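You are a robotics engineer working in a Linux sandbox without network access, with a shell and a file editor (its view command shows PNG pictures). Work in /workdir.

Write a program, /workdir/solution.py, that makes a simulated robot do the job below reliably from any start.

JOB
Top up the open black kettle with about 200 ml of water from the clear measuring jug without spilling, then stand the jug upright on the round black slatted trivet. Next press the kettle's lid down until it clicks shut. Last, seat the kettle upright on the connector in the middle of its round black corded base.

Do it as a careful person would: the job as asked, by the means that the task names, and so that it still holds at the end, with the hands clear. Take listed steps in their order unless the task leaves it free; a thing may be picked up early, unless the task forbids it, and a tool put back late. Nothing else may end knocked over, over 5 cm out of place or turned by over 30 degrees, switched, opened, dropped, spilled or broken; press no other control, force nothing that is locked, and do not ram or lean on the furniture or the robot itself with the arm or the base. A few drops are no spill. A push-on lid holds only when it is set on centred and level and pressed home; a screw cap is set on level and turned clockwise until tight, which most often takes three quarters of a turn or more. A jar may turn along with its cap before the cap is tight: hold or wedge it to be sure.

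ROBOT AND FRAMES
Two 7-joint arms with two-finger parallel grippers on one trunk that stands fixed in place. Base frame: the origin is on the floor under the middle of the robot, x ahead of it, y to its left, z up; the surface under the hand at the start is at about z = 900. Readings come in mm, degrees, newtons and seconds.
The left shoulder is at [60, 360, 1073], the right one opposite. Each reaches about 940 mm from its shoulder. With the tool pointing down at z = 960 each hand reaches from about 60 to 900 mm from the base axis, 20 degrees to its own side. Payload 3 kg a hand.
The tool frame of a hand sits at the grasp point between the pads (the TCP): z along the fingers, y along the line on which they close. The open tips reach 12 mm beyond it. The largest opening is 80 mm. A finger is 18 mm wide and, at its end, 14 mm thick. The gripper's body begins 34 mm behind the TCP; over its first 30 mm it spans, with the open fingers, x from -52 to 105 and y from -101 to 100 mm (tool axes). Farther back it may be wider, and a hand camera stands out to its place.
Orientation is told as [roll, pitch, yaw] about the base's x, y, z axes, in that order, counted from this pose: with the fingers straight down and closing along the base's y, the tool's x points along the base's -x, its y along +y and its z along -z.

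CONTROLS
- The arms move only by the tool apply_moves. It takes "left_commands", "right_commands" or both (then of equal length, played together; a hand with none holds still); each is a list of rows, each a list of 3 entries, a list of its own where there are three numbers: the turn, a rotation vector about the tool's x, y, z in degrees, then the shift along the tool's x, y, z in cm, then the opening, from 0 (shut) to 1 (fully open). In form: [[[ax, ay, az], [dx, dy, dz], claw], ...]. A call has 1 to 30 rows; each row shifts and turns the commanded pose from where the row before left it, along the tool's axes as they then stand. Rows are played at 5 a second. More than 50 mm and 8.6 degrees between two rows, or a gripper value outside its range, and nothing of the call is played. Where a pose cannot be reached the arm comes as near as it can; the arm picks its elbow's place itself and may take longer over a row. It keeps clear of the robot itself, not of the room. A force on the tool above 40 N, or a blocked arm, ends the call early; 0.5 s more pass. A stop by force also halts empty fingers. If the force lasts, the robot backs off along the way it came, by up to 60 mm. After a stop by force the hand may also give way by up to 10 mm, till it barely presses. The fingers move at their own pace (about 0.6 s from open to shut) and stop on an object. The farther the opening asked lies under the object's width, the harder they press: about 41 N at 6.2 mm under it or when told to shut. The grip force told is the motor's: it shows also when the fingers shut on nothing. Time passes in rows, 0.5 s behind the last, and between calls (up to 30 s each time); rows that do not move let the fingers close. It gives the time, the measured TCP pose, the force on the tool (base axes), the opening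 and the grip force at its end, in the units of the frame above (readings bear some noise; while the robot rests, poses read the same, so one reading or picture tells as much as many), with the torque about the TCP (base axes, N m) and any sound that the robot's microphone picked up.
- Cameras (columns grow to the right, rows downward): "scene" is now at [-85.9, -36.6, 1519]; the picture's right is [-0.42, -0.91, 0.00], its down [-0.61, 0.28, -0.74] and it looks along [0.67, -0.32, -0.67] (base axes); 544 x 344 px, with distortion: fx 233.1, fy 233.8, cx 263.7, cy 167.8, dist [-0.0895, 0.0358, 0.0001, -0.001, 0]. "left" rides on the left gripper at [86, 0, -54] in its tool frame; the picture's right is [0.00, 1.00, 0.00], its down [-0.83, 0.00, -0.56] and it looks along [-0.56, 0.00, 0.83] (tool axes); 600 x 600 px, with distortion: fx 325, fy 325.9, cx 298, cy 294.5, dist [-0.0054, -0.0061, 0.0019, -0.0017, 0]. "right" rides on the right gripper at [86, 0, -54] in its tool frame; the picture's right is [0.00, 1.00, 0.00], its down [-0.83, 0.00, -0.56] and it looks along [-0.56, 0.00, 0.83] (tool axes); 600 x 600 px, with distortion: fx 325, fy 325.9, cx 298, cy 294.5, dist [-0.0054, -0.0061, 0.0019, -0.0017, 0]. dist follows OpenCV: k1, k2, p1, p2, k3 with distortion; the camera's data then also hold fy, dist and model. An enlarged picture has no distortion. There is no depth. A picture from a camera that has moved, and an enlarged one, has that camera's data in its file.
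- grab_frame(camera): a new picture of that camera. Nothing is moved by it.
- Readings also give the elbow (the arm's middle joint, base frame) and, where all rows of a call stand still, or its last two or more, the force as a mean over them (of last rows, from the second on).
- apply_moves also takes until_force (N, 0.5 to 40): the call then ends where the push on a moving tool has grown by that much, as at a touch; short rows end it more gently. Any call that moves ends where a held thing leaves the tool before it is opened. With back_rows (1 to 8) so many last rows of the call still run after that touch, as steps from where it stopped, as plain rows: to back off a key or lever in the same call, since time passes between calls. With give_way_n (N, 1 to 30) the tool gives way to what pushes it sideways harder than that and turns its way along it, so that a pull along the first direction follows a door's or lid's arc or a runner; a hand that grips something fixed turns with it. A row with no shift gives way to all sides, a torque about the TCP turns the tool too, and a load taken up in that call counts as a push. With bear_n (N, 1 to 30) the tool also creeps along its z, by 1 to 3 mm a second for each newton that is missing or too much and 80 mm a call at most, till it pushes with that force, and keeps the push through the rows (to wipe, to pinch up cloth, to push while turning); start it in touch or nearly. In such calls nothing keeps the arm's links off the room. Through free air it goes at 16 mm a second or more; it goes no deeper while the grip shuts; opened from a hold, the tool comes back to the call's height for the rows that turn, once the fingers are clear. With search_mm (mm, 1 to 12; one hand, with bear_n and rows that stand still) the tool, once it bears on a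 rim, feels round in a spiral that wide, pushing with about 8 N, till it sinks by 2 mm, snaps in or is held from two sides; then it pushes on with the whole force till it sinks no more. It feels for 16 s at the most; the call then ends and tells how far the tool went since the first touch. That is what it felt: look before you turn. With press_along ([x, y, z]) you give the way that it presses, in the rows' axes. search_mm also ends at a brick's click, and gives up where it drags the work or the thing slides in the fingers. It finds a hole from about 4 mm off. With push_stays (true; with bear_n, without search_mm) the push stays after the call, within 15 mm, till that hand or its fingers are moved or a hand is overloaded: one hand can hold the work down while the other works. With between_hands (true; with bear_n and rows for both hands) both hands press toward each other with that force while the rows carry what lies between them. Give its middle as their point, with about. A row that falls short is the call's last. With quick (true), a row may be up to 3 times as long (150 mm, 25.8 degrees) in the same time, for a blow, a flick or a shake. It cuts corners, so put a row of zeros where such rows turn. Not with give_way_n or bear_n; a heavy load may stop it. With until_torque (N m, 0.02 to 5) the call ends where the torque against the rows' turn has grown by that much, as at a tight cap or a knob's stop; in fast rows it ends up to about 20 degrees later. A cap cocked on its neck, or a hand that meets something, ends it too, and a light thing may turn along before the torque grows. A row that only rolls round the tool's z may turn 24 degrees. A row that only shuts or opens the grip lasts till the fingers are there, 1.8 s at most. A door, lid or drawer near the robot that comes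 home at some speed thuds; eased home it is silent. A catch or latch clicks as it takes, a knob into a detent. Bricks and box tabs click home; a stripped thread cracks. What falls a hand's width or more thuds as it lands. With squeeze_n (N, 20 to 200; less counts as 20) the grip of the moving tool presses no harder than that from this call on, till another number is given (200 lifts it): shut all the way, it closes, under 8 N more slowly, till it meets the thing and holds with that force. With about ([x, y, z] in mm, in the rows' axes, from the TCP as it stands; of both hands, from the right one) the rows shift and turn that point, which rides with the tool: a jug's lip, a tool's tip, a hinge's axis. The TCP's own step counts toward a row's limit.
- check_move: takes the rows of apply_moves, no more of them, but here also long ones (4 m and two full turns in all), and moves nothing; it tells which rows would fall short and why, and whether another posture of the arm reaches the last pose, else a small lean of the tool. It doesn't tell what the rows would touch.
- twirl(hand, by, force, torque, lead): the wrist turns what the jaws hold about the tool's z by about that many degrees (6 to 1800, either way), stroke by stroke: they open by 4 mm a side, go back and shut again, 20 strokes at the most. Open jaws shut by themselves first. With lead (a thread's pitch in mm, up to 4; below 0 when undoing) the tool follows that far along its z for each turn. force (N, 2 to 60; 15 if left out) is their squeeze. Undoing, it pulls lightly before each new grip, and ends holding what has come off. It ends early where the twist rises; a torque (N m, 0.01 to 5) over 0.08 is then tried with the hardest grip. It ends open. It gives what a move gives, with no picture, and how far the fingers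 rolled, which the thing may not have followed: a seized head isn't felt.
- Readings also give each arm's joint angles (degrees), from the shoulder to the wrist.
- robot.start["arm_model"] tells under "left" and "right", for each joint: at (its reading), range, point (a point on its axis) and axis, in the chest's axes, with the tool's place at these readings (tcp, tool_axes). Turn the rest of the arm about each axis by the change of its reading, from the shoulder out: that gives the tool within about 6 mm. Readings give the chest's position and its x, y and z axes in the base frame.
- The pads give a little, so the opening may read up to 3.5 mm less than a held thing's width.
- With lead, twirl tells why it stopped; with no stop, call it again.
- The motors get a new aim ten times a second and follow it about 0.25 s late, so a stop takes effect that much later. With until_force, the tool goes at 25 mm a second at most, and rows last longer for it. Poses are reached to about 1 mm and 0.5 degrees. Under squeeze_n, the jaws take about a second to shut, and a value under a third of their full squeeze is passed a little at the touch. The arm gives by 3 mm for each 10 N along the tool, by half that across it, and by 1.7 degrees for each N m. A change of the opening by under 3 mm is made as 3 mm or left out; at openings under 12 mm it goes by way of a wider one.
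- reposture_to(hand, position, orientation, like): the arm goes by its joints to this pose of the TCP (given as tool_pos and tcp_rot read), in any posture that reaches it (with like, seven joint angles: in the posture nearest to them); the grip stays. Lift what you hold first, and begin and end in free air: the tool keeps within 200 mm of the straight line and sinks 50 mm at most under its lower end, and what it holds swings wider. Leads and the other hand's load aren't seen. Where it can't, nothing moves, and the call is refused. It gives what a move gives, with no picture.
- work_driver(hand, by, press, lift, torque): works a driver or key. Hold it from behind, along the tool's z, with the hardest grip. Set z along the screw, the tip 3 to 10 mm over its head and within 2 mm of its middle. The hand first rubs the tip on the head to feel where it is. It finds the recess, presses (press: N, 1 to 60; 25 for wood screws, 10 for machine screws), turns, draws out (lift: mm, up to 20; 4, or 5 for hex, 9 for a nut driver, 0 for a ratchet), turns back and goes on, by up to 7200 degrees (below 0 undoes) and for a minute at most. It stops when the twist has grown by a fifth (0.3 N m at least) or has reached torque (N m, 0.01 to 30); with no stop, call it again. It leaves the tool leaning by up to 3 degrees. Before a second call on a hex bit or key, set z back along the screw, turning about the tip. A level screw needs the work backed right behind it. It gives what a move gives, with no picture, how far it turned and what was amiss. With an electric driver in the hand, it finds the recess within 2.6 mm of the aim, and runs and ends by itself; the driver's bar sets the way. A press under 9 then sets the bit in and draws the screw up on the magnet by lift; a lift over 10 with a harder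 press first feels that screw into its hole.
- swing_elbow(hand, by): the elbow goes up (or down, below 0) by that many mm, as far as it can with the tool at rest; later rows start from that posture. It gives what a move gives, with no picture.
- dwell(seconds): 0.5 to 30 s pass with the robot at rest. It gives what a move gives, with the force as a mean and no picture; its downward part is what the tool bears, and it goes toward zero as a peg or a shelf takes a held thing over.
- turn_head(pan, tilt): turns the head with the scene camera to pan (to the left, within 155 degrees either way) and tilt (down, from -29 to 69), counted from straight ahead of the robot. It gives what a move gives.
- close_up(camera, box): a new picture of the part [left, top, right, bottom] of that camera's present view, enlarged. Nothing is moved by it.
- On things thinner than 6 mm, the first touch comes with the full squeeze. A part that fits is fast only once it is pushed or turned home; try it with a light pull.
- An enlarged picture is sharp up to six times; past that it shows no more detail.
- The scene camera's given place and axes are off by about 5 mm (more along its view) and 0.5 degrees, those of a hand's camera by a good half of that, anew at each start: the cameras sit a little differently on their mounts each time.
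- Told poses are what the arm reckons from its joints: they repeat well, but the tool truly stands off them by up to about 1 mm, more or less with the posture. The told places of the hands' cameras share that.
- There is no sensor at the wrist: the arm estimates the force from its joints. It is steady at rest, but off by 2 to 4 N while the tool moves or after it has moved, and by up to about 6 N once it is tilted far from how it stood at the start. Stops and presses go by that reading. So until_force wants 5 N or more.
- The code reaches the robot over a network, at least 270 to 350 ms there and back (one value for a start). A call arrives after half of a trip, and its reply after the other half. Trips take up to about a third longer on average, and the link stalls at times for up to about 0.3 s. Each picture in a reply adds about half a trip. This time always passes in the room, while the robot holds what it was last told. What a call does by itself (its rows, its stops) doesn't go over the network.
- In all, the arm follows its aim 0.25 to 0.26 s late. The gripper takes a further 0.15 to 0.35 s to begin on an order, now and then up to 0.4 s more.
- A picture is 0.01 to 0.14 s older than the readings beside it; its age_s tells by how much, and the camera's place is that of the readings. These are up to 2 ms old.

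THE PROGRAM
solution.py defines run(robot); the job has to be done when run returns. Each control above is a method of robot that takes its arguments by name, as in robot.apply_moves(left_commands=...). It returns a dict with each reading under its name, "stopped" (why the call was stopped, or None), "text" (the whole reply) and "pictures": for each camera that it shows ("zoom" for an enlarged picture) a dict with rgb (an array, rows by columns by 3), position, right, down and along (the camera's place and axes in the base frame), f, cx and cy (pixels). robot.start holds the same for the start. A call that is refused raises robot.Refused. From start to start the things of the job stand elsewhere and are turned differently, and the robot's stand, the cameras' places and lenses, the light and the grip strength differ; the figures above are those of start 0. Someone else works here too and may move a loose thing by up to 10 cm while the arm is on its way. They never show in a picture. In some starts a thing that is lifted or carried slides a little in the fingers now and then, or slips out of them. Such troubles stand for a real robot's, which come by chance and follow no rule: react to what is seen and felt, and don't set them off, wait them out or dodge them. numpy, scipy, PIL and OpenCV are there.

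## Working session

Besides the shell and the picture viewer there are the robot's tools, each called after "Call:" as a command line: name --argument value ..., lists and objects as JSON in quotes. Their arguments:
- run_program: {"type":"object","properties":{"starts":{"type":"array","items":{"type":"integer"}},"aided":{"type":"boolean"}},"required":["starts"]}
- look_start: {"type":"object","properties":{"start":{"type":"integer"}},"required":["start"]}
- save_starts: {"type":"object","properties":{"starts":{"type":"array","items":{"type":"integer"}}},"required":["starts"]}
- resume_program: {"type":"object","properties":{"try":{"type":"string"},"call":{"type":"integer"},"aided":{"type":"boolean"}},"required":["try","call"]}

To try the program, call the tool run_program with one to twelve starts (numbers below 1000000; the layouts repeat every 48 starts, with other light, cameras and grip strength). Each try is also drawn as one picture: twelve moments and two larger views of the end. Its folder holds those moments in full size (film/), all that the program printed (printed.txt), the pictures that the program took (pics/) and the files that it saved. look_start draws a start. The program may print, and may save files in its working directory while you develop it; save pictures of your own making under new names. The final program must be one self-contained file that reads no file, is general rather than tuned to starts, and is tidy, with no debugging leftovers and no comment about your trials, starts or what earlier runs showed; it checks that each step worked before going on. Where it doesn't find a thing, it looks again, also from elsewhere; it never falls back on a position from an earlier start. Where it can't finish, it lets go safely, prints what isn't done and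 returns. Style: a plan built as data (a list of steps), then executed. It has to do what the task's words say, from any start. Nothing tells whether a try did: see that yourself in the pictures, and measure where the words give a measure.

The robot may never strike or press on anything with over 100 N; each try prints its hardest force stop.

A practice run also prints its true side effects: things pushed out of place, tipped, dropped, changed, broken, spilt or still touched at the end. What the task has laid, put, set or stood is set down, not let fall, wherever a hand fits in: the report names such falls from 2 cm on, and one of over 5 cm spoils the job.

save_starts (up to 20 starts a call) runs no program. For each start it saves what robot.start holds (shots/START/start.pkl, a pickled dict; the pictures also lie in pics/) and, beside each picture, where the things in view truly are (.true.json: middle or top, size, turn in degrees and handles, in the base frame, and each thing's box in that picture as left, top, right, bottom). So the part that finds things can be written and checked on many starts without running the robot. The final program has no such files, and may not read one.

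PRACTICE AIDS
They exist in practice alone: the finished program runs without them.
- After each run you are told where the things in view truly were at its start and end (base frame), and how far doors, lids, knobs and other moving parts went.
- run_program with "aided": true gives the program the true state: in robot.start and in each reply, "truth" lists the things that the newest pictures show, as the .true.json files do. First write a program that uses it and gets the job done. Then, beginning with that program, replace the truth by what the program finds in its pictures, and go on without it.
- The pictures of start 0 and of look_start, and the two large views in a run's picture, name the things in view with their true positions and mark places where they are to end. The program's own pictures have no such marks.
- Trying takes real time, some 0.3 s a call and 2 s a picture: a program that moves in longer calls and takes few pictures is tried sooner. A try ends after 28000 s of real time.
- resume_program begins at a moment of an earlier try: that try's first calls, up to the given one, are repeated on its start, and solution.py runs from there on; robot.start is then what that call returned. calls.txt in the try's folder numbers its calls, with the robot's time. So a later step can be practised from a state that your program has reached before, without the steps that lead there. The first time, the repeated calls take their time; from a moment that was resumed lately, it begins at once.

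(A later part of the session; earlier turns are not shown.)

View /workdir/v/ends.png

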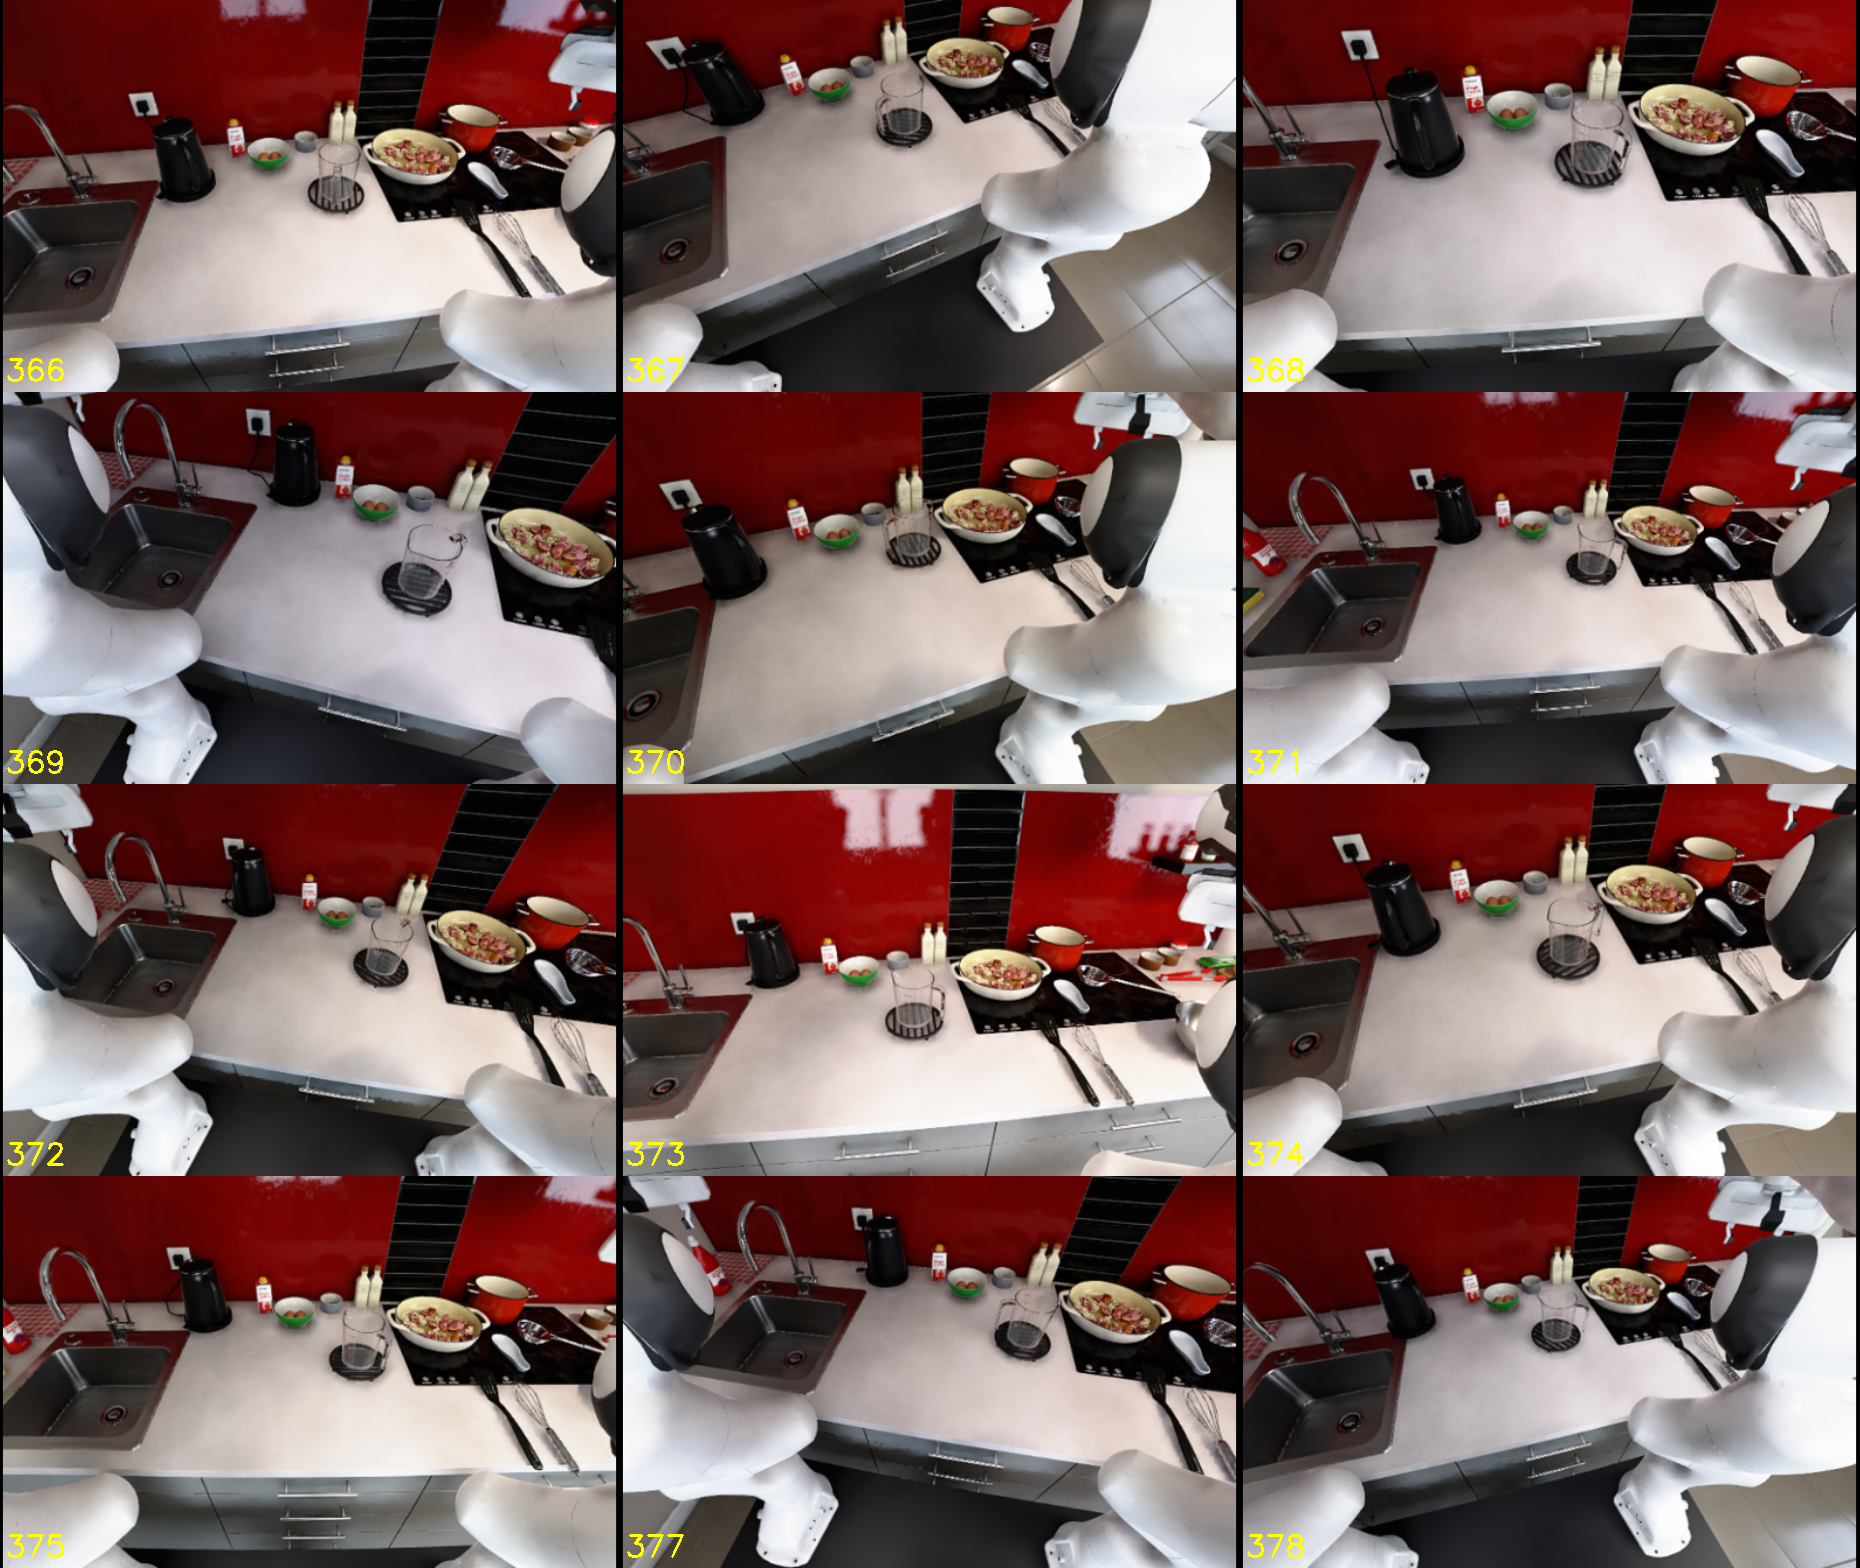

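```bash
cd /workdir; grep -nEi "open\(|pickle|json|truth|trial run|layout|debug|todo|earlier|\bstart [0-9]|imwrite|print\(" solution.py; python3 -c "import solution; print([w for w,_ in solution.PLAN])"; cmp solution.py runs/052_start366/solution.py && echo "identical to the tested file"
```

```text
1479:            print(f"Poured about {job.first_fill - left:.0f} ml.")
1569:            print(f"Trouble while trying to {what}: {trouble}.")
1581:    print("Not done: " + "; ".join(what for what, _ in to_do) + "." if to_do else "Done.")
['find the jug, the kettle, the trivet and the base', 'pour 200 ml from the jug into the kettle', 'stand the jug on the trivet', "press the kettle's lid shut", 'seat the kettle on its base', 'take the hands clear']
identical to the tested file
```

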